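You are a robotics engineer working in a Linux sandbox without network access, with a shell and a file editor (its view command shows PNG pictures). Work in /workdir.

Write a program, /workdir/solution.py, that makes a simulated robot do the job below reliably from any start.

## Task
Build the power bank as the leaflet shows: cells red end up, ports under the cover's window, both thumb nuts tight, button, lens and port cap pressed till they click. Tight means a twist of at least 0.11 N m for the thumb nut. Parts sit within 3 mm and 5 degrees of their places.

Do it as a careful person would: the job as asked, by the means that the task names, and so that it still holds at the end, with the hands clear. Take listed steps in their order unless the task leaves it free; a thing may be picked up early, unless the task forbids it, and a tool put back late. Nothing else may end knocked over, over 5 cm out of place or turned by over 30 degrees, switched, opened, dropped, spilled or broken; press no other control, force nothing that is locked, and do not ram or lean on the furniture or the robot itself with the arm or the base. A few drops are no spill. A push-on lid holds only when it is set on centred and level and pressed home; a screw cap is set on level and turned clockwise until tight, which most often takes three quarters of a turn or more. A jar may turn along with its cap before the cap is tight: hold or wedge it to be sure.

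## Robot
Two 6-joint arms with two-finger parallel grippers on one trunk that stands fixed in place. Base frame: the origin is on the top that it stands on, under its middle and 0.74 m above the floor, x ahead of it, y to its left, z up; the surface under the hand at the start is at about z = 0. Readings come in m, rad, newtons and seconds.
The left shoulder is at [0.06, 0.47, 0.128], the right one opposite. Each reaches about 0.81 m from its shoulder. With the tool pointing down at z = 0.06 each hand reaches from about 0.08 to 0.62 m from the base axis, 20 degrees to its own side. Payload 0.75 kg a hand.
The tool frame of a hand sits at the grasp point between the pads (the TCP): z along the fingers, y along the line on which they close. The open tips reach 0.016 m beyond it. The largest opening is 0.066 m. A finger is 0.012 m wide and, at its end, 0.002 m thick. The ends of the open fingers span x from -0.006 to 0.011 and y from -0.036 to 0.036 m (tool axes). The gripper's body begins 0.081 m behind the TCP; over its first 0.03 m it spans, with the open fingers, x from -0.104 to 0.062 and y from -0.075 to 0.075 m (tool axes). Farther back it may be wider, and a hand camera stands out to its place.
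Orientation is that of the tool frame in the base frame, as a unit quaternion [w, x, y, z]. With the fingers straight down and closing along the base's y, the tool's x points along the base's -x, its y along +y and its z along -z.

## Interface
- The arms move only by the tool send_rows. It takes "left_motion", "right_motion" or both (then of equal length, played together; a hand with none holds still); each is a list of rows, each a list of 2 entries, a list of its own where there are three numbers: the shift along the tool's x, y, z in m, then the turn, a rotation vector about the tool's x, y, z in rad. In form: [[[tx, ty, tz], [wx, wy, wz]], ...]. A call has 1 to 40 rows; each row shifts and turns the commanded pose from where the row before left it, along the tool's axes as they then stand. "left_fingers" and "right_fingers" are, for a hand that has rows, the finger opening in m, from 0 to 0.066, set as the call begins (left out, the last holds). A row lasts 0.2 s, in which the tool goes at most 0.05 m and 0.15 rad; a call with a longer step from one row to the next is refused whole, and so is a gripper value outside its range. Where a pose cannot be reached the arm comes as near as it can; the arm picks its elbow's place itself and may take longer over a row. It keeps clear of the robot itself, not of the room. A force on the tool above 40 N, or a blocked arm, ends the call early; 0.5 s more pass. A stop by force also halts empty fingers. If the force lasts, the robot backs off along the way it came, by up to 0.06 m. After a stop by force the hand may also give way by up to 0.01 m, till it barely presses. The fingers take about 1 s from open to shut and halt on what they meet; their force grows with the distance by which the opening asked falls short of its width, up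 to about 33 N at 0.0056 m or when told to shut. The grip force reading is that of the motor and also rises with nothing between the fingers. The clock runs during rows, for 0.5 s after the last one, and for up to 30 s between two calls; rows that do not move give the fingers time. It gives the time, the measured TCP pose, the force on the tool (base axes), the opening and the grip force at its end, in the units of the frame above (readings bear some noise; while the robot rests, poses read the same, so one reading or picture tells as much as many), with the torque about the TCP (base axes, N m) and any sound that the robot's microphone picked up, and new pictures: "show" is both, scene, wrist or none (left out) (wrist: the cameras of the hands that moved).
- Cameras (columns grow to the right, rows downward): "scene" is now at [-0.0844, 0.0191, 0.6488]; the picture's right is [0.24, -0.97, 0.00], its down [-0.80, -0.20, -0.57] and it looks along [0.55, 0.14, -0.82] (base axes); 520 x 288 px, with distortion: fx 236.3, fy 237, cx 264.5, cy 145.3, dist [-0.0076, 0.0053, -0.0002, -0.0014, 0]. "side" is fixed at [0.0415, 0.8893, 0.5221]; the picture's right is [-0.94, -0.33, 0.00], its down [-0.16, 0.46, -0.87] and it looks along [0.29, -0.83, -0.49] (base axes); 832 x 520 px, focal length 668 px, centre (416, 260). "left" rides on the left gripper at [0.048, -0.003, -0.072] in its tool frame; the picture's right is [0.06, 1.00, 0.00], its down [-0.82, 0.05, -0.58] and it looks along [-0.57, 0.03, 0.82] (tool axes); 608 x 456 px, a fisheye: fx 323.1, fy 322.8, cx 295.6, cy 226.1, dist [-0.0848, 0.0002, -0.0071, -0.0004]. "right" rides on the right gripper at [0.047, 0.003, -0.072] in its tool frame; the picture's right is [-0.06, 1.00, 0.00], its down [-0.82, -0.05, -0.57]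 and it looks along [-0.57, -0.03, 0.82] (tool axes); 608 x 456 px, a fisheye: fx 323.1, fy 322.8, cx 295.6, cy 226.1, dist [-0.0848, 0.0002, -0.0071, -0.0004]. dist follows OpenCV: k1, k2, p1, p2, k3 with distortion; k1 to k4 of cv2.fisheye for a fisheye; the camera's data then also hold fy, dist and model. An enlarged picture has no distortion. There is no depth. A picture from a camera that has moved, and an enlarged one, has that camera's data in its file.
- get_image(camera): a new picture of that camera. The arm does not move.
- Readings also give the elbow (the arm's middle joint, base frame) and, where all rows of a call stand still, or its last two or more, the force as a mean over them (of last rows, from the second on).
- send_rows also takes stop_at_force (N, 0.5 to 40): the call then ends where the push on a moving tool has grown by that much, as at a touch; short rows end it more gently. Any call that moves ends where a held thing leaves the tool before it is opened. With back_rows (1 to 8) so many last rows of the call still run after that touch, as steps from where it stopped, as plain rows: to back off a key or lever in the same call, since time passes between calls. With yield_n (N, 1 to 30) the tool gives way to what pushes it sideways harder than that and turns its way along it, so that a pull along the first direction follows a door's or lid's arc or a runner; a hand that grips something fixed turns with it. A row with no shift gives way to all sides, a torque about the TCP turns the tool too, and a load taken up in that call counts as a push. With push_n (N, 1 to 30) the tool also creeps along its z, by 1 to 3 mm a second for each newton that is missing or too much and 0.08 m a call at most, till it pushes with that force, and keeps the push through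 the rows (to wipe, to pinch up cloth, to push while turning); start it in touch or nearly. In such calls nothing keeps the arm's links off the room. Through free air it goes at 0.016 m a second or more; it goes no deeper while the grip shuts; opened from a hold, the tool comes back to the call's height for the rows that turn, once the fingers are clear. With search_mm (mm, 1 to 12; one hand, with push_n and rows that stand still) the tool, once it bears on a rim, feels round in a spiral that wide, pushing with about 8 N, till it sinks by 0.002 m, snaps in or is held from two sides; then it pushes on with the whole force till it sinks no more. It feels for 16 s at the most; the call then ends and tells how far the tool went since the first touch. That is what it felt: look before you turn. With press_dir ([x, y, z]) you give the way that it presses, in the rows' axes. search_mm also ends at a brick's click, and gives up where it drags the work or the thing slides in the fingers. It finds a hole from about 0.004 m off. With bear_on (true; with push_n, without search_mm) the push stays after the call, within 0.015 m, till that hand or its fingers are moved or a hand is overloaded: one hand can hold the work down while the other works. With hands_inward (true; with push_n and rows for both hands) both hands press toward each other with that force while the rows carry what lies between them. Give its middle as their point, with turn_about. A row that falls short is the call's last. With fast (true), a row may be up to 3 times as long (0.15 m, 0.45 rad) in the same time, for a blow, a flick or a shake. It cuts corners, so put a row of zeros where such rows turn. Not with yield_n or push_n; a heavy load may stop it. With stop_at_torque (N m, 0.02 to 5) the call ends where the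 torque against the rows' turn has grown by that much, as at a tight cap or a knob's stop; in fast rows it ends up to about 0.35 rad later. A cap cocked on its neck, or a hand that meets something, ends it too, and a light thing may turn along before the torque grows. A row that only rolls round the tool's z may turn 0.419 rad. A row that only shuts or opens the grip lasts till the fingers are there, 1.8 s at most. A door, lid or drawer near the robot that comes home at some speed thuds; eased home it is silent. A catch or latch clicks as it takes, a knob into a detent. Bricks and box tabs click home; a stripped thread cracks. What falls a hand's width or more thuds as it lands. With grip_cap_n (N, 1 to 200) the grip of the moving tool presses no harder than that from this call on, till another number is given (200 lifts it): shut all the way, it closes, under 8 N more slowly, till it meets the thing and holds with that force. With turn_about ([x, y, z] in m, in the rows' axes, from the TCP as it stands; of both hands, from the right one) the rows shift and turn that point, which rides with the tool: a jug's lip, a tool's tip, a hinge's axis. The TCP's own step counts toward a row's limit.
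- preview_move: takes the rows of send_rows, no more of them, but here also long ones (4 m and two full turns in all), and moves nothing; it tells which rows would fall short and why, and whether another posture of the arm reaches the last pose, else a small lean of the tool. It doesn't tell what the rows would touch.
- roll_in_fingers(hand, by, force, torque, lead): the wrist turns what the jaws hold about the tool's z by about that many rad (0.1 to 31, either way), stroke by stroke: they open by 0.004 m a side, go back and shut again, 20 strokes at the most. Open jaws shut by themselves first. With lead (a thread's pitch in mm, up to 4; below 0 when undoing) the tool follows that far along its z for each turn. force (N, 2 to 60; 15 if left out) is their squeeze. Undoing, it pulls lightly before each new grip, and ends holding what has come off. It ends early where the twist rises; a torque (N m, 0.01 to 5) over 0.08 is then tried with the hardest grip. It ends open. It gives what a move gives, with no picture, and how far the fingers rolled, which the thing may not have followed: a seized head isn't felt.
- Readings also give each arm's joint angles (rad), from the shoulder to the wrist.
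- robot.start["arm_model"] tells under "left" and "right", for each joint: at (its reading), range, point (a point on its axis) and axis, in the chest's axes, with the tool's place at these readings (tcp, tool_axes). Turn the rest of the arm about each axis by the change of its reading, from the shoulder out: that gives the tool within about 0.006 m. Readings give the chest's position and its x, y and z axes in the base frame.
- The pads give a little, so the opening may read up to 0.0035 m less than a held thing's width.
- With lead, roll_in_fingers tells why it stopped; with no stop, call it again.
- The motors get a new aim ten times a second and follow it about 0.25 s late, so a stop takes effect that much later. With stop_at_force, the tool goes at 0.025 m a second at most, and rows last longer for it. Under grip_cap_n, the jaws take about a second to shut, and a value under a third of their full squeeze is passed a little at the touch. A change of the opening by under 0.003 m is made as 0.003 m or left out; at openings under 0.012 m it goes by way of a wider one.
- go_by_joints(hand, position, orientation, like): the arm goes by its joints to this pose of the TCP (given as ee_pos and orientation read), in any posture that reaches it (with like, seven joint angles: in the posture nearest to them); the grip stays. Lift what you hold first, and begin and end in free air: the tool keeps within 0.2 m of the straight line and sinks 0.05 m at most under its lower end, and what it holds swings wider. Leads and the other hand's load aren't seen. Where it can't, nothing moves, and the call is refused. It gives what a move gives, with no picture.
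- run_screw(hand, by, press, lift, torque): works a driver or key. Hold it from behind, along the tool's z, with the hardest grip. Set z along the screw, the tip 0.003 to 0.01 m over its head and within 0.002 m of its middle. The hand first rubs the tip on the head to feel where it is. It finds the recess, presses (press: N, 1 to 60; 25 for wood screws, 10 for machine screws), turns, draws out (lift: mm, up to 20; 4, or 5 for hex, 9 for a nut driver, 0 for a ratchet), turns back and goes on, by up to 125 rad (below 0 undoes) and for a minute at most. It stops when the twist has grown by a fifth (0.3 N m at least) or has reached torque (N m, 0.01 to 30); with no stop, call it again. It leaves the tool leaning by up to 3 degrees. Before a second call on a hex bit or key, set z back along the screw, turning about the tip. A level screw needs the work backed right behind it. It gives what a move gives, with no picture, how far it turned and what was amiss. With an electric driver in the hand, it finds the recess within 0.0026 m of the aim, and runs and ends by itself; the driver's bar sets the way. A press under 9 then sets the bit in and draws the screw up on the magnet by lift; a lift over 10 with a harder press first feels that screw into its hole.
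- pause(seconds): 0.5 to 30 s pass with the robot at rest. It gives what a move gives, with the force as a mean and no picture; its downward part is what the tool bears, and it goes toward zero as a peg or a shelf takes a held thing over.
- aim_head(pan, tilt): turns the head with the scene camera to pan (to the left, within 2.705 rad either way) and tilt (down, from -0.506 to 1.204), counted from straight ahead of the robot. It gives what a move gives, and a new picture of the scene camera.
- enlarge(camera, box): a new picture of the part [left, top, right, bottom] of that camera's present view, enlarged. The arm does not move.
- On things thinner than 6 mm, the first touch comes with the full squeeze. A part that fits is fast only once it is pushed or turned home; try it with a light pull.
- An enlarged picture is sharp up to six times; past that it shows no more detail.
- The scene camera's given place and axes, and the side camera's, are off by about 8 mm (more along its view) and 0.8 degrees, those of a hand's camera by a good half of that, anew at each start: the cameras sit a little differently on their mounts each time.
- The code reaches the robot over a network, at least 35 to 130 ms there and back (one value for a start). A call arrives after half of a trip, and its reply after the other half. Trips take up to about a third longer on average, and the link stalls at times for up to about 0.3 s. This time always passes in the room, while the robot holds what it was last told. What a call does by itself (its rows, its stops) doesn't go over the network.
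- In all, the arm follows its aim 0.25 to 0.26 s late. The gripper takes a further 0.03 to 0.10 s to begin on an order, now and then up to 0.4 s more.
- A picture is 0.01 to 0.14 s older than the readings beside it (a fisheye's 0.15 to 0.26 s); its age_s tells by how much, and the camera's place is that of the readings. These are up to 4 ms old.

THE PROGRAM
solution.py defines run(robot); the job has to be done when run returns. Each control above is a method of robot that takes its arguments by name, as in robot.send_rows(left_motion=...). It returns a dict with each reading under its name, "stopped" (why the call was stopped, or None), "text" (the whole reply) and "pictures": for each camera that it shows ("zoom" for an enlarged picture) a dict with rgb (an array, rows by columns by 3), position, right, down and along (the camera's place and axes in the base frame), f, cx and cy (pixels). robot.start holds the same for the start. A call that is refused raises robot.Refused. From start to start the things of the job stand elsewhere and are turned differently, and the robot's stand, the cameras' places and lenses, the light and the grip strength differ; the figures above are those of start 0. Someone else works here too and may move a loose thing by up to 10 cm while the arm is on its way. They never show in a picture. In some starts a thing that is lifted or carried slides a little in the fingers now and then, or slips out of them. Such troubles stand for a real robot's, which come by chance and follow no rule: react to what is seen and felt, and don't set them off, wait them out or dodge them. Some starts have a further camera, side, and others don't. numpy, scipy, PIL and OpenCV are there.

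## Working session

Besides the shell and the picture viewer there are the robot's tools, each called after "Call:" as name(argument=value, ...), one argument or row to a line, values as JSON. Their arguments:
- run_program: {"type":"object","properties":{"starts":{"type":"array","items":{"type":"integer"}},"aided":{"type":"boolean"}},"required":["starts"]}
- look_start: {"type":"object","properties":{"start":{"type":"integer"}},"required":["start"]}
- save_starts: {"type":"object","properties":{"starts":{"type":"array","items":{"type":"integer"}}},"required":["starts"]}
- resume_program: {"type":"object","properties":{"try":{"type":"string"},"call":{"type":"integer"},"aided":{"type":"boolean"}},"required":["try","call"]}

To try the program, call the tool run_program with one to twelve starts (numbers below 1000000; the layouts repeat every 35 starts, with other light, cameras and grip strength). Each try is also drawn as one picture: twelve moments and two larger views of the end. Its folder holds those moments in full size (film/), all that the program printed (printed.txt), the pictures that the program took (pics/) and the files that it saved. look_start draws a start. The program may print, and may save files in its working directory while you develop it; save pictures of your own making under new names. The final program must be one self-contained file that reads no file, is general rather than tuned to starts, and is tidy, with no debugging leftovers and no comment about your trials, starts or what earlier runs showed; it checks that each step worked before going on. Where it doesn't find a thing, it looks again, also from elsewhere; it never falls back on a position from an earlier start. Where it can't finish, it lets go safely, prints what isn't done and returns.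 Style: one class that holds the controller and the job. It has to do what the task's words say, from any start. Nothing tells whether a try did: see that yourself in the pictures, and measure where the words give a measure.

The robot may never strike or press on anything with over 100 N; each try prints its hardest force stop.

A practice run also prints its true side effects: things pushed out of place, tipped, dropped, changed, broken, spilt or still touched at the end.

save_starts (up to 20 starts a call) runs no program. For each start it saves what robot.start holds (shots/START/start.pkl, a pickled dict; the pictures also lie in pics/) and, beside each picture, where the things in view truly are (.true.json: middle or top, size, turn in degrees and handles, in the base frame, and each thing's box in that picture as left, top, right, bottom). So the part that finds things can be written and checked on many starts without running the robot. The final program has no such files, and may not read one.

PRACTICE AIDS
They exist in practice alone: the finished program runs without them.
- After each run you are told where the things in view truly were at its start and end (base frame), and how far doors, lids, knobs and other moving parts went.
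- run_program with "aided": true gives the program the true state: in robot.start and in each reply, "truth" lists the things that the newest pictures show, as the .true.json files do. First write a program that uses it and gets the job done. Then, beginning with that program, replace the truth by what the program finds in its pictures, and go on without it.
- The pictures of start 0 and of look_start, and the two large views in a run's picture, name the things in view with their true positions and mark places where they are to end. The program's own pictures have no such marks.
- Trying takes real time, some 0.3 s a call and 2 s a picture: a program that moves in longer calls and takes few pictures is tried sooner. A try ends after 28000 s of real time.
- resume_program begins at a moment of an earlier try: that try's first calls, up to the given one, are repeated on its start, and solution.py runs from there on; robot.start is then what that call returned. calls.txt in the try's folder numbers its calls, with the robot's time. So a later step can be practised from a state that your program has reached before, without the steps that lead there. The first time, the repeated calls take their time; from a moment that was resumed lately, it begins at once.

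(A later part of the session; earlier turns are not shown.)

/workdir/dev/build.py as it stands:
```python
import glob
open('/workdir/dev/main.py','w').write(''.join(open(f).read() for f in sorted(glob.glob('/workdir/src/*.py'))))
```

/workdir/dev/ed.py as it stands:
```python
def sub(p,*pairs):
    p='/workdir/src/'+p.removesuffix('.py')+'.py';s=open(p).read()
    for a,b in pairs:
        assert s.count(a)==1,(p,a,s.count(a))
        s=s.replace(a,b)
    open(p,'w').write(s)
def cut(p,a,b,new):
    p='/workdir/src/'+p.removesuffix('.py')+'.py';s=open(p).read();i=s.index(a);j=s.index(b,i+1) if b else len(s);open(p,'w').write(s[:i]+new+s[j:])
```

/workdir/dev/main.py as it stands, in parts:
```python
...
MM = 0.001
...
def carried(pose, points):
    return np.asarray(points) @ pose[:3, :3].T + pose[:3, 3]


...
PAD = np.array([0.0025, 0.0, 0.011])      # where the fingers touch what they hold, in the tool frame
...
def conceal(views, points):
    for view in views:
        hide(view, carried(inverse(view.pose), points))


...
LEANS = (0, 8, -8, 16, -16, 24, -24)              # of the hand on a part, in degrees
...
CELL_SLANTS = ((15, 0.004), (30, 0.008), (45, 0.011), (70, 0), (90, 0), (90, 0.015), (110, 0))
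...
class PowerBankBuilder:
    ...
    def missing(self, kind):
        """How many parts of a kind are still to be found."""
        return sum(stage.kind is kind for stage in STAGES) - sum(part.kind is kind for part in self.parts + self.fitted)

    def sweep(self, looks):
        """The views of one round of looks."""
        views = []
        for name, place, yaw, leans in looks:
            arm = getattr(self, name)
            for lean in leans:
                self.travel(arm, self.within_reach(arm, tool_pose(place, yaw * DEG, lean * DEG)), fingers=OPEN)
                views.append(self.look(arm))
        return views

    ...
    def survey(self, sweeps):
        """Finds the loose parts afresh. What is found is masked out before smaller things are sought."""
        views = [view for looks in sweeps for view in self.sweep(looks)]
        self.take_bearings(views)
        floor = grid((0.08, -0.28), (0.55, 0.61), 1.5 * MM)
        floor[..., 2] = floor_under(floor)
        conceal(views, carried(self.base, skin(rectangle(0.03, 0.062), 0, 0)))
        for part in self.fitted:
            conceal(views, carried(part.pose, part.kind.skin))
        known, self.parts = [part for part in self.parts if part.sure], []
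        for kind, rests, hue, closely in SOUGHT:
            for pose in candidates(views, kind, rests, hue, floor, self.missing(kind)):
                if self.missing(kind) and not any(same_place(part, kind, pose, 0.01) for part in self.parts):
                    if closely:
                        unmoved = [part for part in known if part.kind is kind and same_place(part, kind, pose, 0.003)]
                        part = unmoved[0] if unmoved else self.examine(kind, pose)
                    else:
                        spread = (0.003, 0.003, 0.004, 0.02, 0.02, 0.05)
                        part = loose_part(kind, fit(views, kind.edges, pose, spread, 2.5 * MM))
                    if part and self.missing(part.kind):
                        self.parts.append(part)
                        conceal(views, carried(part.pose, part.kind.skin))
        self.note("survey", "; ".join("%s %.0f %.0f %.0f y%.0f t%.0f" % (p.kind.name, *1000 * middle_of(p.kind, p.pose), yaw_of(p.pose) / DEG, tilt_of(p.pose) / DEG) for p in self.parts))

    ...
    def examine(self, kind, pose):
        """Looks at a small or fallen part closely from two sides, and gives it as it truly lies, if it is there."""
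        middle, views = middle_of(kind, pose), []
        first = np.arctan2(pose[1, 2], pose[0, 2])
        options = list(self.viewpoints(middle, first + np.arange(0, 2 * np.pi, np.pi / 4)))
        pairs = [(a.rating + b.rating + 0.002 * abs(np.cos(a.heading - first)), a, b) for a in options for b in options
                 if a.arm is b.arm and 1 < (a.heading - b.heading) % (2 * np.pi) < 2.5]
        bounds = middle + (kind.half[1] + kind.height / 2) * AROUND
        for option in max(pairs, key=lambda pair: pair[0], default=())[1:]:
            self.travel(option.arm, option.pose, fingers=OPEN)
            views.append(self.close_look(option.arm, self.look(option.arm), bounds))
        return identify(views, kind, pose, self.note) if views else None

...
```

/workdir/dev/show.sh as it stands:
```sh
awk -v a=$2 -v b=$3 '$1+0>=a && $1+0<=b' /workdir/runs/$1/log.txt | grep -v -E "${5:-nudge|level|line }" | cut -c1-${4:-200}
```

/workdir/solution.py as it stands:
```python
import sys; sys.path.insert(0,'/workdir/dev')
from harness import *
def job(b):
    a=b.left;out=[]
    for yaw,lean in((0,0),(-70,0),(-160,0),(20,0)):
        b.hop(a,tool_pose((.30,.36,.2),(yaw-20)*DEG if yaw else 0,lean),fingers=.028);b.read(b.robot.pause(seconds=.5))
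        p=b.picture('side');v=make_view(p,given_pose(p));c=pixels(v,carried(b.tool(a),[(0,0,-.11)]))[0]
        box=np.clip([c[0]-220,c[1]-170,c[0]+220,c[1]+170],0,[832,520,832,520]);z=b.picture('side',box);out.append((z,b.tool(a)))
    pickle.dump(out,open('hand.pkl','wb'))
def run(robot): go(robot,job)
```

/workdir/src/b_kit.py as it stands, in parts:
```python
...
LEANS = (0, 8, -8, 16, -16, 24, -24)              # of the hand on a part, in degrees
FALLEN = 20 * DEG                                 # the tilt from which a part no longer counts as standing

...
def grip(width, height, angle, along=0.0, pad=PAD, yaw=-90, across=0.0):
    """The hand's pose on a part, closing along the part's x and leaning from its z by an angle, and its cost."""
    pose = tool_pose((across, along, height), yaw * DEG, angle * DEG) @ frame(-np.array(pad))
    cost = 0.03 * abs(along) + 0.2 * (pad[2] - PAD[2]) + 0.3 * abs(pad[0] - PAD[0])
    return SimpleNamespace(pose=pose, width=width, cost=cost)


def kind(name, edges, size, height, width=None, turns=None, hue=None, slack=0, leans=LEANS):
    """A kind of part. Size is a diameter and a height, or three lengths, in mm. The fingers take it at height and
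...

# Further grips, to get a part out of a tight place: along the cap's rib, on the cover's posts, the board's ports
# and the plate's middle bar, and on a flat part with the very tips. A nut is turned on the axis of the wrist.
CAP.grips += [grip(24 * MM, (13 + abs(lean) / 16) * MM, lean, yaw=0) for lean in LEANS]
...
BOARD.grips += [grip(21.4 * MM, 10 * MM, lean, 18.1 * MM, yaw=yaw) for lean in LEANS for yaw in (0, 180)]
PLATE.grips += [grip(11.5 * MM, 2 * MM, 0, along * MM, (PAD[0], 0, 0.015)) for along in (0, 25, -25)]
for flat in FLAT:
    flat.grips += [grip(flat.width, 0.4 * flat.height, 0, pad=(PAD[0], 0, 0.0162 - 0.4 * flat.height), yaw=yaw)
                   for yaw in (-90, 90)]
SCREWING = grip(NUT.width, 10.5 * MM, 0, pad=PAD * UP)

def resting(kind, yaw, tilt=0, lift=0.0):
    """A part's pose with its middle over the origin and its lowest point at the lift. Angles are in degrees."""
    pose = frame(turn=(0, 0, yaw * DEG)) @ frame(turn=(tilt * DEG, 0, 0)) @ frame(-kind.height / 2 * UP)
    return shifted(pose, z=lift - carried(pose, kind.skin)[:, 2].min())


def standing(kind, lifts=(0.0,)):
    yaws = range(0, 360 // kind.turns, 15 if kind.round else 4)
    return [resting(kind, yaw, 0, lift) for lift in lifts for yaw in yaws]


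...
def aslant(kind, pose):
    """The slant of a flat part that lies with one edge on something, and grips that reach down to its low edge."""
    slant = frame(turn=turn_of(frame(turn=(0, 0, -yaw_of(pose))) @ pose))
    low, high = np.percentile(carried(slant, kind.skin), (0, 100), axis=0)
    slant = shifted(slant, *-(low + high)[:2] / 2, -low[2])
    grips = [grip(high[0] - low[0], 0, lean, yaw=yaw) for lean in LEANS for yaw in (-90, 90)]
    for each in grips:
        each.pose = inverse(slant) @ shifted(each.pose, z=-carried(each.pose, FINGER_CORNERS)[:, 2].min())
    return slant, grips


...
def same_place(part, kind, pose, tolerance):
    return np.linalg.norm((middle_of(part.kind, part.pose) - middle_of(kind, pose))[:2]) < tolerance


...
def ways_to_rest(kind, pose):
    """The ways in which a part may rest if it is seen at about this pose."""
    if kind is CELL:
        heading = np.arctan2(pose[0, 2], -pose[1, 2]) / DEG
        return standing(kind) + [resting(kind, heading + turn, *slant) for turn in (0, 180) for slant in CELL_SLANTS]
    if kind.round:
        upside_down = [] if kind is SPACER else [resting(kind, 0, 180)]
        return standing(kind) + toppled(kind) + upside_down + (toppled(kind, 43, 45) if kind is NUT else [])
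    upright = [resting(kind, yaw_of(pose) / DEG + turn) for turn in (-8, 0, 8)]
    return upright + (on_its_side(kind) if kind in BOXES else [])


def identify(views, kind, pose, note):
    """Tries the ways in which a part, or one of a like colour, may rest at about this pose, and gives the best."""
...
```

View /workdir/tmp/a.jpg

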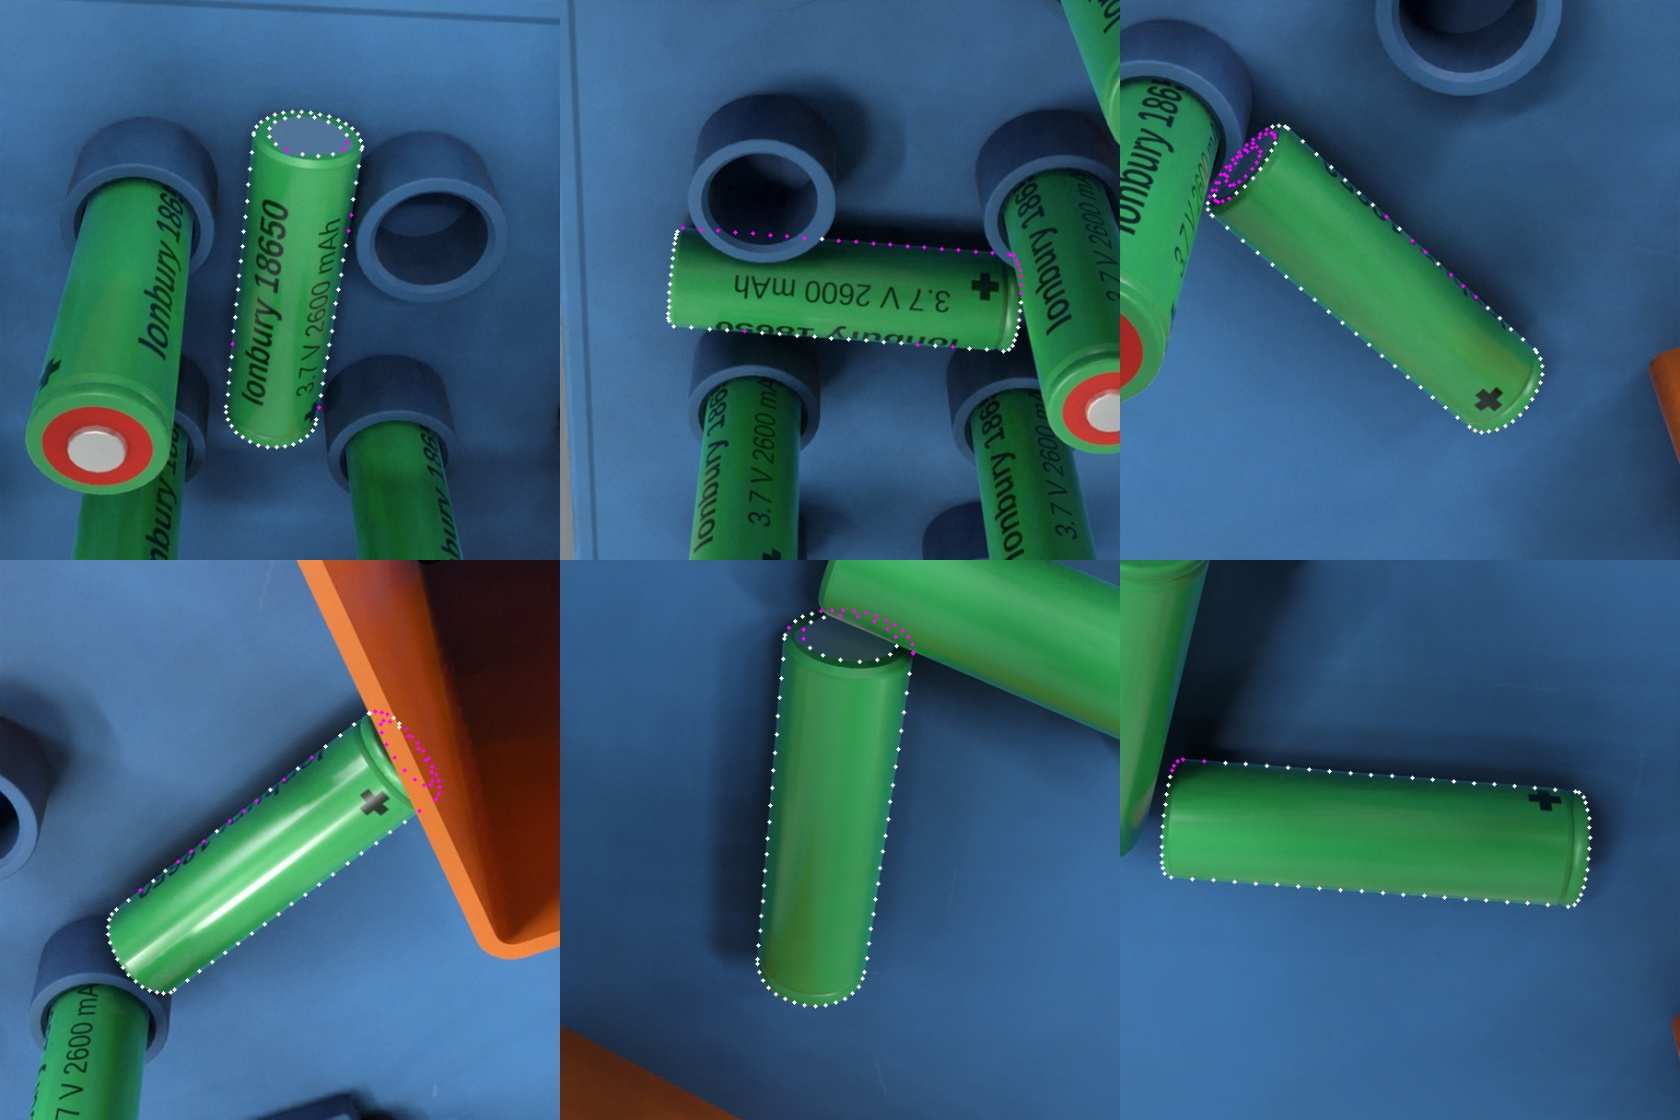

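```bash
cd /workdir/dev; python3 - <<'E'
from ed import *
sub('b_kit',("""        return standing(kind) + [resting(kind, heading + turn, *slant) for turn in (0, 180) for slant in CELL_SLANTS]
""","""        slanted = [resting(kind, heading + turn, *slant) for turn in (0, 180) for slant in CELL_SLANTS]
        return standing(kind) + slanted + [resting(kind, 0, 180)]
"""))
sub('d_find',("""    def sweep(self, looks):""","""    def vacant(self, kind, pose):
        \"\"\"Whether a part of this kind is still to be found, and none is known at this place.\"\"\"
        return self.missing(kind) and not any(same_place(part, kind, pose, 0.01) for part in self.parts)

    def sweep(self, looks):"""),
("                if self.missing(kind) and not any(same_place(part, kind, pose, 0.01) for part in self.parts):","                if self.vacant(kind, pose):"),
("                    if part and self.missing(part.kind):","                    if part and self.vacant(part.kind, part.pose):"),
("""        return identify(views""","""        for part in self.parts + self.fitted:
            points = carried(part.pose, part.kind.skin)
            conceal(views, points[points[:, 2] > middle[2] + 0.012])
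        return identify(views"""))
E
python3 build.py; cat mkres.sh; cat harness.py; cat drop2.py; cat wrap.py
```

```text
#!/bin/bash
# mkres.sh RUN CK FITTED MORE
cd /workdir; python3 dev/build.py; python3 -c "print(open('dev/res.py').read()%('/workdir/runs/$1/ck_$2.pkl',$3,$4))" > solution.py
import os;os.environ["OMP_NUM_THREADS"]=os.environ["OPENBLAS_NUM_THREADS"]="1"
import pickle,time,sys,traceback,os
import main
from main import *
del run
np.set_printoptions(precision=2,suppress=True,linewidth=200)
KINDS={k.name:k for k in vars(main).values() if isinstance(k,SimpleNamespace) and hasattr(k,'edges')}
class Pk(pickle.Pickler):
    def persistent_id(s,o): return None if not isinstance(o,SimpleNamespace) else o.name if hasattr(o,'edges') else [x is o for x in STAGES].index(True) if hasattr(o,'entry') else None
class Un(pickle.Unpickler):
    def persistent_load(s,n): return KINDS[n] if n in KINDS else STAGES[n]
LOG=sys.stdout if os.getcwd() in('/workdir','/workdir/dev') else open('log.txt','w')
class Proxy:
    def __init__(s,robot,n=0): s._r=robot;s.n=n;s.start=robot.start;s.Refused=robot.Refused;s.log=[];s.last=robot.start;s.clock=robot.start.get('clock',0)
    def __getattr__(s,name):
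        f=getattr(s._r,name)
        def call(**k):
            s.n+=1
            try: r=f(**k)
            except s._r.Refused as e: print('REFUSED',s.n,name,e);raise
            s.log.append((s.n,name,k,{a:b for a,b in r.items() if a!='pictures'}))
            if 'clock' in r: s.last=r;s.clock=r['clock']
            if r['stopped']: print('  [%d] stopped: %s'%(s.n,r['stopped'][:150]),file=LOG)
            odd={a:b for a,b in r.items() if 'sound' in a or 'heard' in a}
            if odd or name in('roll_in_fingers',) or 'push_n' in k: print(s.n,'TEXT',odd,' | '.join(l for l in r['text'].split('\n') if not l.startswith(('left_','right_','chest','head pan'))),file=LOG)
            return r
        return call
class Dev(PowerBankBuilder):
    def __init__(s,robot,state=None):
        s.looks=[];s.moves=[];s.fits=[]
        if state is None: super().__init__(Proxy(robot))
        else:
            n,d=state;s.clicks=s.strokes=0;s.leaflet=frame((.495,0,0));s.__dict__.update(d);[a.__dict__.setdefault("barred",[]) for a in s.arms];s.robot=Proxy(robot,n)
    def read(s,reply):
        for a in s.arms: a.force=np.array(reply[a.name+'_ft_force'])
        return super().read(reply)
    def look(s,arm,box=None):
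        v=super().look(arm,box);v.n=s.robot.n
        s.looks.append(dict(n=s.robot.n,arm=arm.name,q=arm.q.copy(),width=arm.width,box=box,pose=v.pose,centre=v.centre));return v
    def send(s,arm,aims,*a,**k):
        q0=arm.q.copy();r=super().send(arm,aims,*a,**k)
        s.moves.append(dict(n=s.robot.n,arm=arm.name,q0=q0,q=arm.q.copy(),aims=np.array(aims),way=arm.way.copy(),trim=arm.trim.copy(),force=arm.force,stopped=r['stopped']));return r
    def note(s,*w):
        print(s.robot.n,*w,file=LOG,flush=True)
        if w[0] in('MISHAP','JAM'): print(s.robot.n,'stage',len(s.fitted),*w)
    def complete(s,stage):
        super().complete(stage);s.checkpoint(str(len(s.fitted)));s.dump()
    def checkpoint(s,name):
        d={k:v for k,v in s.__dict__.items() if k not in('robot','looks','moves','fits')}
        Pk(open(f'ck_{name}.pkl','wb')).dump((s.robot.n,d));print(f'== {name}: call {s.robot.n} clock {s.robot.clock:.0f} cpu {time.process_time():.0f}',file=LOG,flush=True)
    def dump(s):
        Pk(open('dev.pkl','wb')).dump(dict(looks=s.looks,moves=s.moves,fits=s.fits,arms=s.arms,calls=s.robot.log,parts=getattr(s,'parts',[])))
def go(robot,job,state=None):
    b=Dev(robot,Un(open(state,'rb')).load() if state else None);t=time.process_time()
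    try: job(b)
    except Exception: print(traceback.format_exc()[-900:])
    finally: b.dump();print('fitted %d cpu %.1f clock %.0f calls %d'%(len(b.fitted),time.process_time()-t,b.robot.clock,b.robot.n))
def peek(b,arm,target,size,yaw,lean,dist,ang=15,tip=0):
    T=tool_pose((0,0,0),yaw*DEG,lean*DEG,tip*DEG);local=np.array([.048-dist*np.sin(ang*DEG),0,-.072+dist*np.cos(ang*DEG)])
    T[:3,3]=np.array(target)-T[:3,:3]@local;T=b.within_reach(arm,T)
    if np.linalg.norm(T[:2,3]-b.tool(arm)[:2,3])>.1 or abs(b.joints(arm,T)-arm.q)[5]>.5: b.travel(arm,T,height=.17)
    else: b.move(arm,T)
    w=b.look(arm);pts=np.array(target)+np.array([(x,y,z) for x in(-1,1) for y in(-1,1) for z in(-1,1)])*size
    return w,b.close_look(arm,w,pts)

def P(kind,x,y,z,yaw=0): return SimpleNamespace(kind=kind,sure=True,pose=frame((x,y,z),(0,0,yaw*DEG)))
import sys; sys.path.insert(0,'/workdir/dev')
from harness import *
import harness,random,zlib
class Dropper(Dev):
    due=False
    def travel(b,arm,pose,height=TRAVEL,**o):
        if arm.held is not None and b.due:
            b.due=False;rnd=b.rnd;kind=arm.plan.part.kind;T=b.tool(arm);f=rnd.choice([0,rnd.uniform(0,.85)]);b.park(b.left if arm is b.right else b.right)
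            if f:
                top=lambda p:b.within_reach(arm,shifted(p,z=max(height-p[2,3],0)))
                mid=b.blend(arm,top(T),top(pose),f);b.move(arm,top(T),mid);nxt=b.blend(arm,top(T),top(pose),f+.1)
            else: nxt=b.within_reach(arm,shifted(T,rnd.uniform(-.005,.005),rnd.uniform(-.005,.005),.07))
            at=middle_of(kind,b.tool(arm)@arm.held);arm.held=None;b.move(arm,nxt,pace=.015,fingers=arm.plan.grip.width+.008)
            b.note('DROP',kind.name,f,1000*at);b.dropped=(kind,f,at);raise Mishap('dropped')
        return super().travel(arm,pose,height,**o)
    def survey(b,sweeps):
        old=[p for p in b.parts if p.sure];super().survey(sweeps)
        if getattr(b,'dropped',None):
            kind,f,at=b.dropped;b.dropped=None;new=[p for p in b.parts if not any(p.kind is q.kind and same_place(q,p.kind,p.pose,.004) for q in old)]
            b.story+=' f%.1f>'%f+','.join('%s(%.0f %.0f %.0f t%.0f)'%(p.kind.name[:4],*1000*middle_of(p.kind,p.pose),tilt_of(p.pose)/DEG) for p in new);b.checkpoint('d%d'%len(b.fitted))
    def note(b,*w):
        print(b.robot.n,*w,file=LOG,flush=True)
        if w[0]=='MISHAP' and str(w[1])!='dropped': b.story+=' [%d %s]'%(b.robot.n,str(w[1])[-22:])
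        if str(w[0]).startswith('JAM'): b.story+=' jam'
harness.Dev=Dropper
main.print=lambda *a:None
def job(b):
    b.story='';b.prepare();b.checkpoint('0');b.rnd=rnd=random.Random(zlib.crc32(b.robot.start['pictures']['scene']['rgb'].tobytes()));lost=0
    for i,st in enumerate(STAGES):
        b.due=rnd.random()<(.4 if st.kind is CELL else .35);b.story=''
        try: b.complete(st)
        except Unfinished as u:
            print(i,st.kind.name,b.story,'FAILED');lost+=1
            if st.kind in(CAGE,PLATE,SPACER,BOARD,CASE,COVER) or lost>1: break
            b.parts=[p for p in b.parts if p.kind is not st.kind or b.missing(st.kind)];b.fitted.append(SimpleNamespace(kind=st.kind,pose=b.base@st.seat,sure=True));continue
        if b.story: print(i,st.kind.name,b.story)
    for a in b.arms: b.park(a)
def run(robot): go(robot,job)
import sys; sys.path.insert(0,'/workdir/dev')
from harness import *
def job(b): b.build()
def run(robot): go(robot,job)
```

```bash
cd /workdir/dev; sh show.sh 065_start140 1265 1650 200 | grep -v -E "identify|mat |stack" | head -50; python3 fv.py 2>&1 | head -3; cat fv.py
```

```text
1268 measure plate [ 0.49 -0.04 -0.45 -0.55  1.42 -0.2 ] 1.0 1.0
1272 at grip [ -0.93  -0.11   1.09  15.17  -7.09 -10.94]
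1273 shut 0.0429 [ -0.62  -0.08   1.99  16.39  -4.43 -11.17]
1276 DROP plate 0.38815478693907834 [274.37  74.81 158.32]
1276 MISHAP dropped
1323 survey case 413 405 54 y-0 t0; cover 418 10 22 y-0 t0; plate 285 62 19 y15 t19; board 332 10 20 y0 t0; port cap 376 161 16 y59 t0; button 431 -92 14 y180 t0; lens 431 108 14 y180 t0; thumb nut 42
1323 PLAN left plate shift -1.7 alpha 0 [285.76  62.48  16.9 ] [250. 550.   0.] tilts 19 0
1328 measure plate [ 0.28  0.09 -0.11  1.38 -8.08  0.58] 1.0 0.99
1331 at grip [ 0.17  1.78 -2.79 -0.21 -8.31 -3.27]
1332 shut 0.0 [ 0.12  5.06 -2.63 -6.71 -4.84 -4.85]
1332 MISHAP the fingers did not close on it
1425 survey case 413 405 54 y-0 t0; cover 418 10 22 y-0 t0; plate 288 64 19 y11 t25; board 332 10 21 y-0 t0; port cap 376 161 16 y59 t0; button 431 -92 14 y180 t0; lens 431 108 14 y180 t0; thumb nut 4
1425 PLAN right plate shift -1.7 alpha 0 [288.8   64.32  17.27] [130. -70.   0.] tilts 25 0
1429 measure plate [-0.23  0.02 -0.06  3.34 -1.57  1.82] 1.0 0.99
1434 at grip [ -2.09  -2.03  -3.2    1.97 -23.79   8.61]
1435 shut 0.0 [ -2.23  -0.71  -0.98   0.55 -22.47   4.87]
1435 MISHAP the fingers did not close on it
1530 survey case 413 405 54 y-0 t0; cover 418 10 22 y-0 t0; plate 293 66 19 y17 t25; board 342 12 21 y-1 t0; port cap 376 161 16 y59 t0; button 431 -92 14 y180 t0; lens 431 108 14 y180 t0; thumb nut 4
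1530 PLAN right plate shift -1.7 alpha 0 [293.49  65.82  17.11] [130. -70.   0.] tilts 25 0
1534 measure plate [ 0.1   0.29  0.24  2.94 -2.96  0.38] 1.0 1.0
1539 at grip [ 0.81  0.51 -3.29 -3.77  3.33  1.01]
1540 shut 0.0 [ 1.43 -1.14 -2.56 -2.05  1.24 -0.5 ]
1540 MISHAP the fingers did not close on it
1634 survey case 413 405 54 y-0 t0; cover 418 10 22 y-0 t0; plate 291 66 18 y21 t22; board 349 12 20 y-3 t0; port cap 376 161 16 y59 t0; button 431 -92 14 y180 t0; lens 431 108 14 y180 t0; thumb nut 4
1634 PLAN right plate shift -1.6 alpha 0 [292.17  66.11  15.96] [130. -70.   0.] tilts 22 0
1638 measure plate [-0.23 -0.25  0.    3.86 -1.54  0.11] 1.0 0.99
1643 at grip [ -1.41  -2.75  -3.15   4.6  -17.66   8.06]
1644 shut 0.0 [ -1.73  -2.83  -2.85   7.67 -15.41   4.89]
1644 MISHAP the fingers did not close on it
Traceback (most recent call last):
  File "/workdir/dev/fv.py", line 3, in <module>
    r=Run(sys.argv[1]);ims=[];F={f[0]:f for f in r.fits};ns=[int(a) for a in sys.argv[4:]] or sorted(F)
from off import *
# fv.py RUN cols width [w] n...  : overlays of recorded fits
r=Run(sys.argv[1]);ims=[];F={f[0]:f for f in r.fits};ns=[int(a) for a in sys.argv[4:]] or sorted(F)
for n in ns:
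    v=r.view(n,False);f=F.get(n) or F.get(n+1)
    im=draw(v,KINDS[f[1]].edges if f[1] in KINDS else STAGES[f[1]].guide if f[1]<20 else rod_edges,f[2],mask=True) if f else draw(v);cv2.putText(im,str(n),(3,32),0,1.1,(0,255,255),2);ims.append(im)
mont(ims,'/workdir/tmp/a.jpg',int(sys.argv[2]),int(sys.argv[3]))
```

```bash
cd /workdir/dev; python3 fv.py 065_start140 4 480 1327 1328 1428 1429 1533 1534 1637 1638
```

```text
(no output)
```

View /workdir/tmp/a.jpg

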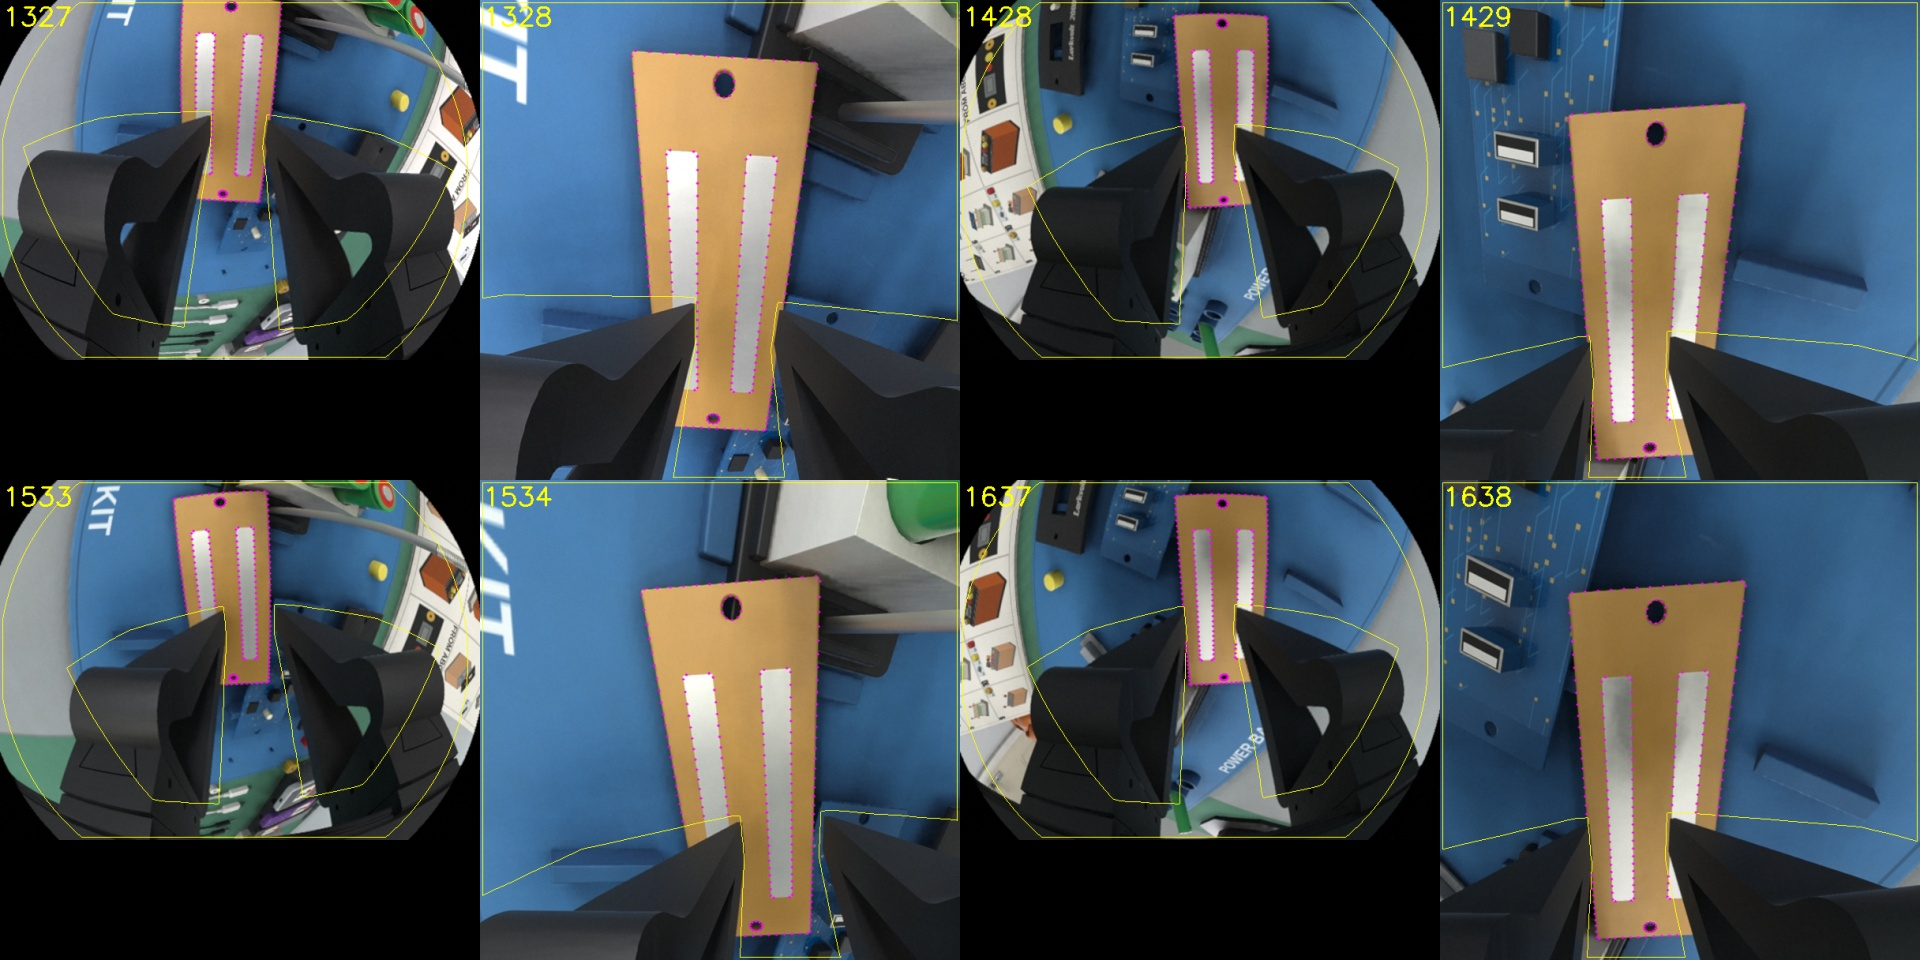

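```bash
cd /workdir/dev; python3 - <<'E'
from ed import *
sub('b_kit',("""PLATE.grips += [grip(11.5 * MM, 2 * MM, 0, along * MM, (PAD[0], 0, 0.015)) for along in (0, 25, -25)]
""",""),("""along the cap's rib, on the cover's posts, the board's ports
# and the plate's middle bar, and on a flat part""","""along the cap's rib, on the cover's posts and the board's ports,
# and on a flat part"""))
E
python3 build.py; python3 t60.py 065_start140 d9 plate
```

```text
[285.76  62.48  16.9 ] [[ 0.91 -0.25 -0.32]
 [ 0.25  0.97 -0.06]
 [ 0.33 -0.03  0.95]]
room side lean yaw up floor leaflet hand hand3 q
[  -5.5     1.     19.07 -165.02    1.     -1.27  194.55   -4.8    -3.57    1.2     0.47    1.61   -0.38    1.03    0.09]
[ -5.5    1.    19.07  14.98   1.    -1.27 194.55  -4.8   -3.57   1.2    0.47   1.61  -0.38   1.03   0.09]
[ -5.52  -1.    19.07  14.98   1.    -1.27 194.55  -4.8   -3.57   1.25   0.78   1.04  -0.32   1.17  -0.47]
[  -5.52   -1.     19.07 -165.02    1.     -1.27  194.55   -4.8    -3.57    1.25    0.78    1.04   -0.32    1.17   -0.47]
[  -5.86   -1.     19.07 -165.02    1.     -1.27  194.55   -4.8    -3.57    1.25    0.76    1.07   -0.32    1.15    2.68]
[ -5.86  -1.    19.07  14.98   1.    -1.27 194.55  -4.8   -3.57   1.25   0.76   1.07  -0.32   1.15   2.68]
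[-13.59   1.    19.07  14.98   1.    -4.3  192.5   -6.03  -4.77   1.2    0.47   1.62  -0.38   1.02   0.09]
[ -13.61   -1.     19.07 -165.02    1.     -4.3   192.5    -6.03   -4.77    1.25    0.79    1.04   -0.32    1.16   -0.47]
[-13.95  -1.    19.07  14.98   1.    -4.3  192.5   -6.03  -4.77   1.25   0.77   1.07  -0.32   1.15   2.68]
[-15.15   1.    20.01  14.98   1.    -4.81 187.07  -6.98  -5.23   1.21   0.56   1.47  -0.36   1.22   0.07]
  level [np.float64(-5.6)]
  level [np.float64(-6.2)]
  level [np.float64(-5.1)]
there is no room for the fingers
```

```bash
cd /workdir/dev; python3 - <<'E'
from ed import *
sub('b_kit',("""    flat.grips += [grip(flat.width, 0.4 * flat.height, 0, pad=(PAD[0], 0, 0.0162 - 0.4 * flat.height), yaw=yaw)
                   for yaw in (-90, 90)]
""","""    flat.grips += [grip(flat.width, 0.4 * flat.height, 0, along, (PAD[0], 0, 0.0162 - 0.4 * flat.height), yaw)
                   for along in ALONG for yaw in (-90, 90)]
"""),("""    grips = [grip(high[0] - low[0], 0, lean, yaw=yaw) for lean in LEANS for yaw in (-90, 90)]
""","""    grips = [grip(high[0] - low[0], 0, lean, along, yaw=yaw) for lean in LEANS for along in ALONG for yaw in (-90, 90)]
"""),("""FALLEN = 20""","""ALONG = (0, 0.018, -0.018, 0.032, -0.032)         # where a flat part may be held to get it out of a tight place
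FALLEN = 20"""))
E
python3 build.py; python3 t60.py 065_start140 d9 plate | tail -5
```

```text
[  -5.52   -1.     19.07 -165.02    1.     -1.27  194.55   -4.8    -3.57    1.25    0.78    1.04   -0.32    1.17   -0.47]
  level [np.float64(-1.8)]
  level [np.float64(-4.0)]
  level [np.float64(-2.4)]
left plate -1.798540931102276 [0.29 0.06 0.02] [0.31 0.17 0.08] 6.651177644729614
```

```bash
cd /workdir/dev; cat res.py; grep "== " ../runs/065_start140/log.txt ../runs/065_start142/log.txt ../runs/065_start144/log.txt ../runs/065_start145/log.txt | cut -c9-80; bash mkres.sh 065_start140 d9 9 1
```

```text
import sys; sys.path.insert(0,'/workdir/dev')
from harness import *
CK,FITTED,MORE='%s',%d,%d
def job(b):
    b.fitted=b.fitted[:FITTED];b.parts=[];b.robot.n=0;b.read(b.robot.pause(seconds=.5))
    for a in b.arms: b.lose_aim(a);a.held=a.plan=None
    b.survey(SWEEPS[:1]);b.checkpoint('s')
    for st in STAGES[FITTED:FITTED+MORE]: b.complete(st)
    for a in b.arms: b.park(a)
def run(robot): go(robot,job,CK)
065_start140/log.txt:== 0: call 161 clock 241 cpu 23
065_start140/log.txt:== 1: call 187 clock 285 cpu 25
065_start140/log.txt:== 2: call 221 clock 334 cpu 27
065_start140/log.txt:== d2: call 291 clock 428 cpu 40
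065_start140/log.txt:== 3: call 323 clock 476 cpu 42
065_start140/log.txt:== 4: call 355 clock 522 cpu 43
065_start140/log.txt:== d4: call 406 clock 579 cpu 52
065_start140/log.txt:== 5: call 447 clock 642 cpu 53
065_start140/log.txt:== d5: call 542 clock 772 cpu 65
065_start140/log.txt:== 6: call 580 clock 826 cpu 66
065_start140/log.txt:== 7: call 803 clock 1206 cpu 135
065_start140/log.txt:== 8: call 918 clock 1393 cpu 156
065_start140/log.txt:== d9: call 1323 clock 1928 cpu 228
065_start142/log.txt:== 0: call 162 clock 242 cpu 24
065_start142/log.txt:== d0: call 222 clock 325 cpu 36
065_start142/log.txt:== 1: call 250 clock 369 cpu 38
065_start142/log.txt:== d1: call 309 clock 448 cpu 51
065_start142/log.txt:== 2: call 353 clock 514 cpu 53
065_start142/log.txt:== 3: call 391 clock 564 cpu 54
065_start142/log.txt:== 4: call 429 clock 614 cpu 56
065_start142/log.txt:== d4: call 524 clock 746 cpu 68
065_start142/log.txt:== 5: call 563 clock 800 cpu 69
065_start142/log.txt:== 6: call 599 clock 844 cpu 70
065_start142/log.txt:== 7: call 709 clock 1017 cpu 87
065_start144/log.txt:== 0: call 161 clock 239 cpu 21
065_start144/log.txt:== 1: call 190 clock 286 cpu 23
065_start144/log.txt:== d1: call 241 clock 341 cpu 33
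065_start144/log.txt:== 2: call 281 clock 406 cpu 35
065_start144/log.txt:== d2: call 348 clock 490 cpu 45
065_start144/log.txt:== 3: call 386 clock 545 cpu 47
065_start144/log.txt:== d3: call 464 clock 652 cpu 56
065_start144/log.txt:== 4: call 505 clock 709 cpu 58
065_start144/log.txt:== 5: call 549 clock 766 cpu 59
065_start144/log.txt:== 6: call 590 clock 820 cpu 60
065_start144/log.txt:== 7: call 666 clock 939 cpu 68
065_start144/log.txt:== d7: call 744 clock 1055 cpu 88
065_start144/log.txt:== 8: call 821 clock 1169 cpu 93
065_start144/log.txt:== 10: call 1206 clock 1700 cpu 150
065_start144/log.txt:== 11: call 1240 clock 1754 cpu 151
065_start144/log.txt:== 12: call 1293 clock 1836 cpu 156
065_start144/log.txt:== 13: call 1320 clock 1875 cpu 157
065_start144/log.txt:== 14: call 1346 clock 1916 cpu 158
065_start144/log.txt:== d14: call 1404 clock 1989 cpu 162
065_start144/log.txt:== 15: call 1430 clock 2033 cpu 164
065_start144/log.txt:== d15: call 1494 clock 2117 cpu 170
065_start144/log.txt:== 16: call 1599 clock 2355 cpu 185
065_start144/log.txt:== 17: call 1772 clock 2717 cpu 215
065_start144/log.txt:== 18: call 1837 clock 2817 cpu 221
065_start144/log.txt:== 19: call 1880 clock 2884 cpu 222
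065_start144/log.txt:== d19: call 1939 clock 2956 cpu 224
065_start144/log.txt:== 20: call 1971 clock 3004 cpu 225
065_start145/log.txt:== 0: call 162 clock 231 cpu 21
065_start145/log.txt:== 1: call 187 clock 270 cpu 23
065_start145/log.txt:== 2: call 220 clock 318 cpu 24
065_start145/log.txt:== 3: call 249 clock 358 cpu 26
065_start145/log.txt:== d3: call 319 clock 451 cpu 37
065_start145/log.txt:== 4: call 350 clock 496 cpu 38
065_start145/log.txt:== d4: call 418 clock 585 cpu 48
065_start145/log.txt:== 5: call 455 clock 638 cpu 49
065_start145/log.txt:== 6: call 486 clock 678 cpu 50
065_start145/log.txt:== 7: call 573 clock 840 cpu 93
065_start145/log.txt:== 8: call 845 clock 1256 cpu 164
065_start145/log.txt:== 9: call 932 clock 1412 cpu 185
065_start145/log.txt:== d9: call 984 clock 1468 cpu 193
065_start145/log.txt:== 10: call 1014 clock 1520 cpu 194
065_start145/log.txt:== 11: call 1040 clock 1559 cpu 196
065_start145/log.txt:== 12: call 1069 clock 1599 cpu 197
065_start145/log.txt:== 13: call 1096 clock 1639 cpu 198
```

```bash
cd /workdir/dev; bash mkres.sh 065_start140 d9 8 2
```

```text
(no output)
```

Call:
resume_program(
  try="065_start140",
  call=1323,
)

```text
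start 140: the program ran to its end; ended at 2542 s after 392 calls; force stops 0; side effects: none; picture: runs/067_start140/film.png
truly, at the start (base frame, m): cell cage middle [0.456, 0.183, 0.028], turned -122.0 degrees; cell middle [0.264, 0.478, 0.041], turned 172.0 degrees; cell middle [0.248, 0.39, 0.041], turned -90.0 degrees; cell middle [0.248, 0.34, 0.041], turned -90.0 degrees; cell middle [0.248, 0.29, 0.041], turned -90.0 degrees; cell middle [0.3, 0.44, 0.041], turned -90.0 degrees; cell middle [0.3, 0.39, 0.041], turned -90.0 degrees; cell middle [0.3, 0.34, 0.041], turned -90.0 degrees; cell middle [0.3, 0.29, 0.041], turned -90.0 degrees; contact plate middle [0.251, 0.01, 0.022], turned -90.0 degrees; spacer middle [0.325, -0.149, 0.006], turned -97.0 degrees; spacer middle [0.215, -0.084, 0.014], turned 175.0 degrees; charger board middle [0.331, 0.01, 0.026], turned -90.0 degrees; orange case middle [0.413, 0.405, 0.054], turned -90.0 degrees; top cover middle [0.418, 0.01, 0.026], turned -90.0 degrees; thumb nut middle [0.241, -0.15, 0.009], turned -64.0 degrees
truly, at the end (base frame, m): cell cage middle [0.307, 0.171, 0.036], turned -90.0 degrees; cell middle [0.318, 0.203, 0.048], turned 106.0 degrees; cell middle [0.318, 0.182, 0.048], turned -150.0 degrees; cell middle [0.296, 0.203, 0.048], turned 151.0 degrees; cell middle [0.318, 0.139, 0.048], turned -165.0 degrees; cell middle [0.297, 0.139, 0.048], turned -109.0 degrees; cell middle [0.318, 0.16, 0.048], turned -164.0 degrees; cell middle [0.297, 0.16, 0.048], turned -37.0 degrees; cell middle [0.297, 0.181, 0.048], turned -126.0 degrees; contact plate middle [0.308, 0.171, 0.083], turned -90.0 degrees; spacer middle [0.325, -0.149, 0.006], turned -97.0 degrees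; spacer middle [0.215, -0.084, 0.014], turned 175.0 degrees; charger board middle [0.332, 0.01, 0.026], turned -90.0 degrees; orange case middle [0.413, 0.405, 0.054], turned -90.0 degrees; top cover middle [0.418, 0.01, 0.026], turned -90.0 degrees; thumb nut middle [0.241, -0.15, 0.009], turned -64.0 degrees
136 stage 8 MISHAP it is not to be seen
cell: it is not to be seen
225 stage 8 MISHAP it is not to be seen
cell: it is not to be seen
fitted 10 cpu 65.2 clock 2542 calls 392
```

```bash
cd /workdir/dev; sh show.sh 067_start140 0 400 260 | grep -v -E " mat | stack" | head -70
```

```text
51 identify cell [392.    36.5   48.94] ['cell t69 y30 z28 0.07 -120', 'cell t111 y-149 z28 0.06 -122', 'cell t45 y28 z49 0.03 -134', 'cell t180 y-122 z41 0.11 -136', 'cell t90 y25 z32 0.06 -142']
59 identify cell [374.    60.5   48.94] ['cell t67 y48 z29 0.05 -101', 'cell t109 y-130 z27 0.06 -112', 'cell t90 y-144 z32 0.02 -114', 'cell t90 y49 z31 0.05 -123', 'cell t33 y54 z51 0.10 -142']
67 identify cell [399.5   48.5   48.94] ['cell t111 y94 z28 0.23 -96', 'cell t111 y-94 z28 0.16 -98', 'cell t72 y87 z27 0.16 -98', 'cell t90 y90 z17 0.18 -98', 'cell t80 y-88 z22 0.21 -102']
76 identify port cap [375.5 161.   16. ] ['port t0 y180 z16 0.98 163', 'port t0 y180 z16 0.98 163', 'port t0 y180 z16 0.98 163']
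85 identify button [429.5 -91.   14. ] ['butt t0 y180 z14 1.00 96', 'butt t180 y16 z14 0.75 64', 'butt t90 y-44 z14 0.78 54', 'butt t90 y-48 z14 0.76 50', 'butt t90 y42 z14 0.74 46']
94 identify lens [428.  108.5  14. ] ['lens t0 y180 z14 1.00 96', 'lens t180 y-132 z14 0.75 64', 'lens t79 y-162 z17 0.71 40', 'lens t78 y-171 z14 0.67 32', 'lens t79 y-91 z14 0.67 32']
103 identify thumb nut [ 423.5 -136.    14.5] ['thum t0 y180 z14 0.82 78', 'thum t171 y139 z16 0.51 1', 'thum t40 y99 z16 0.50 0', 'lens t0 y180 z14 0.49 -2', 'thum t90 y91 z17 0.47 -8']
111 identify thumb nut [ 243.5  -146.5     8.89] ['thum t45 y-51 z9 0.86 86', 'thum t45 y-45 z9 0.82 76', 'thum t43 y-33 z9 0.77 67', 'thum t90 y31 z9 0.51 2', 'thum t90 y5 z9 0.51 1']
119 identify spacer [ 326.   -149.5     5.93] ['spac t0 y180 z6 1.00 128', 'spac t90 y-2 z6 0.63 30', 'spac t90 y177 z6 0.61 26', 'spac t90 y-177 z6 0.60 24', 'spac t90 y-1 z6 0.59 22']
127 identify spacer [215.  -83.5  14. ] ['spac t0 y180 z14 0.99 126', 'spac t90 y1 z14 0.58 20', 'spac t90 y-179 z14 0.58 20', 'spac t90 y84 z14 0.58 20', 'spac t90 y-96 z14 0.58 20']
127 survey case 413 405 54 y-0 t0; cover 418 10 22 y-0 t0; plate 285 62 19 y15 t19; board 332 10 20 y0 t0; port cap 376 161 16 y59 t0; button 431 -92 14 y180 t0; lens 431 109 14 y180 t0; thumb nut 423 -135 14 y180 t0; thumb nut 242 -149 9 y-51 t45; spacer 325 
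== s: call 127 clock 2138 cpu 22
132 inspect cell [ 0.09 -1.27  9.67 24.86 -7.16 -2.43] 0.11
136 inspect cell [  0.6    1.9    5.91 -35.68  21.26   2.37] 0.16
136 MISHAP it is not to be seen
183 identify cell [392.    36.5   48.94] ['cell t39 y11 z47 0.22 -110', 'cell t67 y29 z29 0.08 -118', 'cell t111 y-148 z28 0.07 -120', 'cell t48 y-148 z46 0.19 -138', 'cell t180 y-92 z41 0.10 -140']
191 identify cell [374.    60.5   48.94] ['cell t110 y-134 z28 0.04 -116', 'cell t90 y49 z30 0.04 -128', 'cell t67 y49 z29 0.03 -143', 'cell t90 y-139 z29 0.02 -145', 'cell t180 y84 z41 0.04 -148']
199 identify cell [399.5   50.    48.94] ['cell t90 y89 z22 0.21 -90', 'cell t71 y87 z27 0.17 -96', 'cell t112 y-94 z28 0.17 -96', 'cell t111 y94 z28 0.20 -106', 'cell t90 y-89 z23 0.21 -108']
207 identify lens [428.  108.5  14. ] ['lens t0 y180 z14 1.00 96', 'lens t180 y174 z14 0.75 64', 'lens t80 y-161 z17 0.72 42', 'lens t82 y-91 z17 0.71 40', 'lens t100 y18 z17 0.63 30']
216 identify thumb nut [ 243.5  -146.5     8.89] ['thum t44 y-45 z9 0.85 84', 'thum t45 y-50 z9 0.83 80', 'thum t42 y-31 z9 0.76 63', 'thum t90 y179 z9 0.53 7', 'thum t42 y42 z9 0.50 -1']
216 survey case 413 405 54 y-0 t0; cover 418 10 22 y-0 t0; plate 285 62 19 y15 t19; board 332 10 20 y-0 t0; port cap 376 161 16 y59 t0; button 431 -92 14 y180 t0; lens 431 109 14 y180 t0; thumb nut 423 -135 14 y180 t0; thumb nut 242 -149 9 y-45 t44; spacer 325
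221 inspect cell [ -0.14   0.31   0.87 -19.41 -11.8   -1.3 ] 0.1
225 inspect cell [ -0.03   0.89  -1.22 -11.74   9.93   0.82] 0.12
225 MISHAP it is not to be seen
317 identify cell [228.5  335.    48.94] ['cell t34 y-92 z47 0.95 200', 'cell t39 y-96 z49 0.75 70', 'cell t20 y-85 z42 0.31 -84', 'cell t103 y-100 z32 0.15 -102', 'cell t180 y-100 z40 0.20 -104']
326 identify thumb nut [ 239.   -151.      8.89] ['thum t40 y-46 z8 0.81 63', 'thum t40 y-46 z8 0.81 63', 'lens t90 y-64 z8 0.48 -6', 'lens t90 y27 z8 0.46 -8', 'lens t90 y-154 z8 0.46 -8']
326 survey case 413 405 54 y0 t0; cover 418 10 22 y-0 t0; plate 285 62 19 y15 t20; board 331 10 21 y0 t0; cell 232 339 47 y-92 t34; port cap 376 161 16 y59 t0; button 431 -92 14 y180 t0; lens 431 109 14 y180 t0; thumb nut 423 -135 14 y180 t0; thumb nut 241 -15
326 PLAN left cell fit 3.9 alpha 24 [250.23 337.8   19.62] [297.16 202.5   28.07] tilts 12 24
332 measure cell [  0.24   2.23   0.35  -0.07 -14.73  82.09] 1.0 0.99
336 at grip [ 0.42 -0.31  0.19  4.4   6.68  1.65]
337 shut 0.0166 [ 0.43 -0.32  0.18  4.23  6.5   2.66]
343 held cell [-0.27  0.74 -0.08  7.67  0.78 -0.07] 0.95 from plan [ 0.6  -0.9   0.28 -6.25 -4.51  0.  ]
355 in [-0.24  1.59 -8.52 13.65  9.39  4.35] [-1.9  4.6  1. ]
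356 down [-0.55  1.47 -1.17  1.28  1.95  3.97] [ 1.5 -1.   5.1] 0.0166
364 inspect cell [-0.24  0.06 -1.03 -1.88 -4.3  -2.24] 0.62
== 9: call 364 clock 2493 cpu 59
364 PLAN left plate fit -2.4 alpha 0 [285.71  62.41  16.94] [307.51 171.19  81.06] tilts 20 0
368 measure plate [ 0.29  0.1  -0.14  3.56 -0.68 -1.02] 1.0 1.0
374 at grip [ 0.98 -0.39 -0.44  1.38  8.74 -0.28]
375 shut 0.0429 [ 0.96 -0.29  0.55  1.27 11.06 -0.28]
380 held plate [ 0.55  0.11 -0.84 -7.39 -4.93 -9.51] 1.0 from plan [ 0.55 -0.98 -0.3  -7.32 -5.02 -9.52]
384 in [ 0.6   0.15 -5.68  1.04  6.41 -3.65] [-2.9  4.3  1.5]
385 down [ 0.19  0.16 -0.02  1.8  -0.37  5.36] [ 0.7 -2.   7.8] 0.0429
391 inspect plate [ 0.15  0.26 -0.65 -1.8  11.69  5.07] 0.94
== 10: call 391 clock 2539 cpu 66
```

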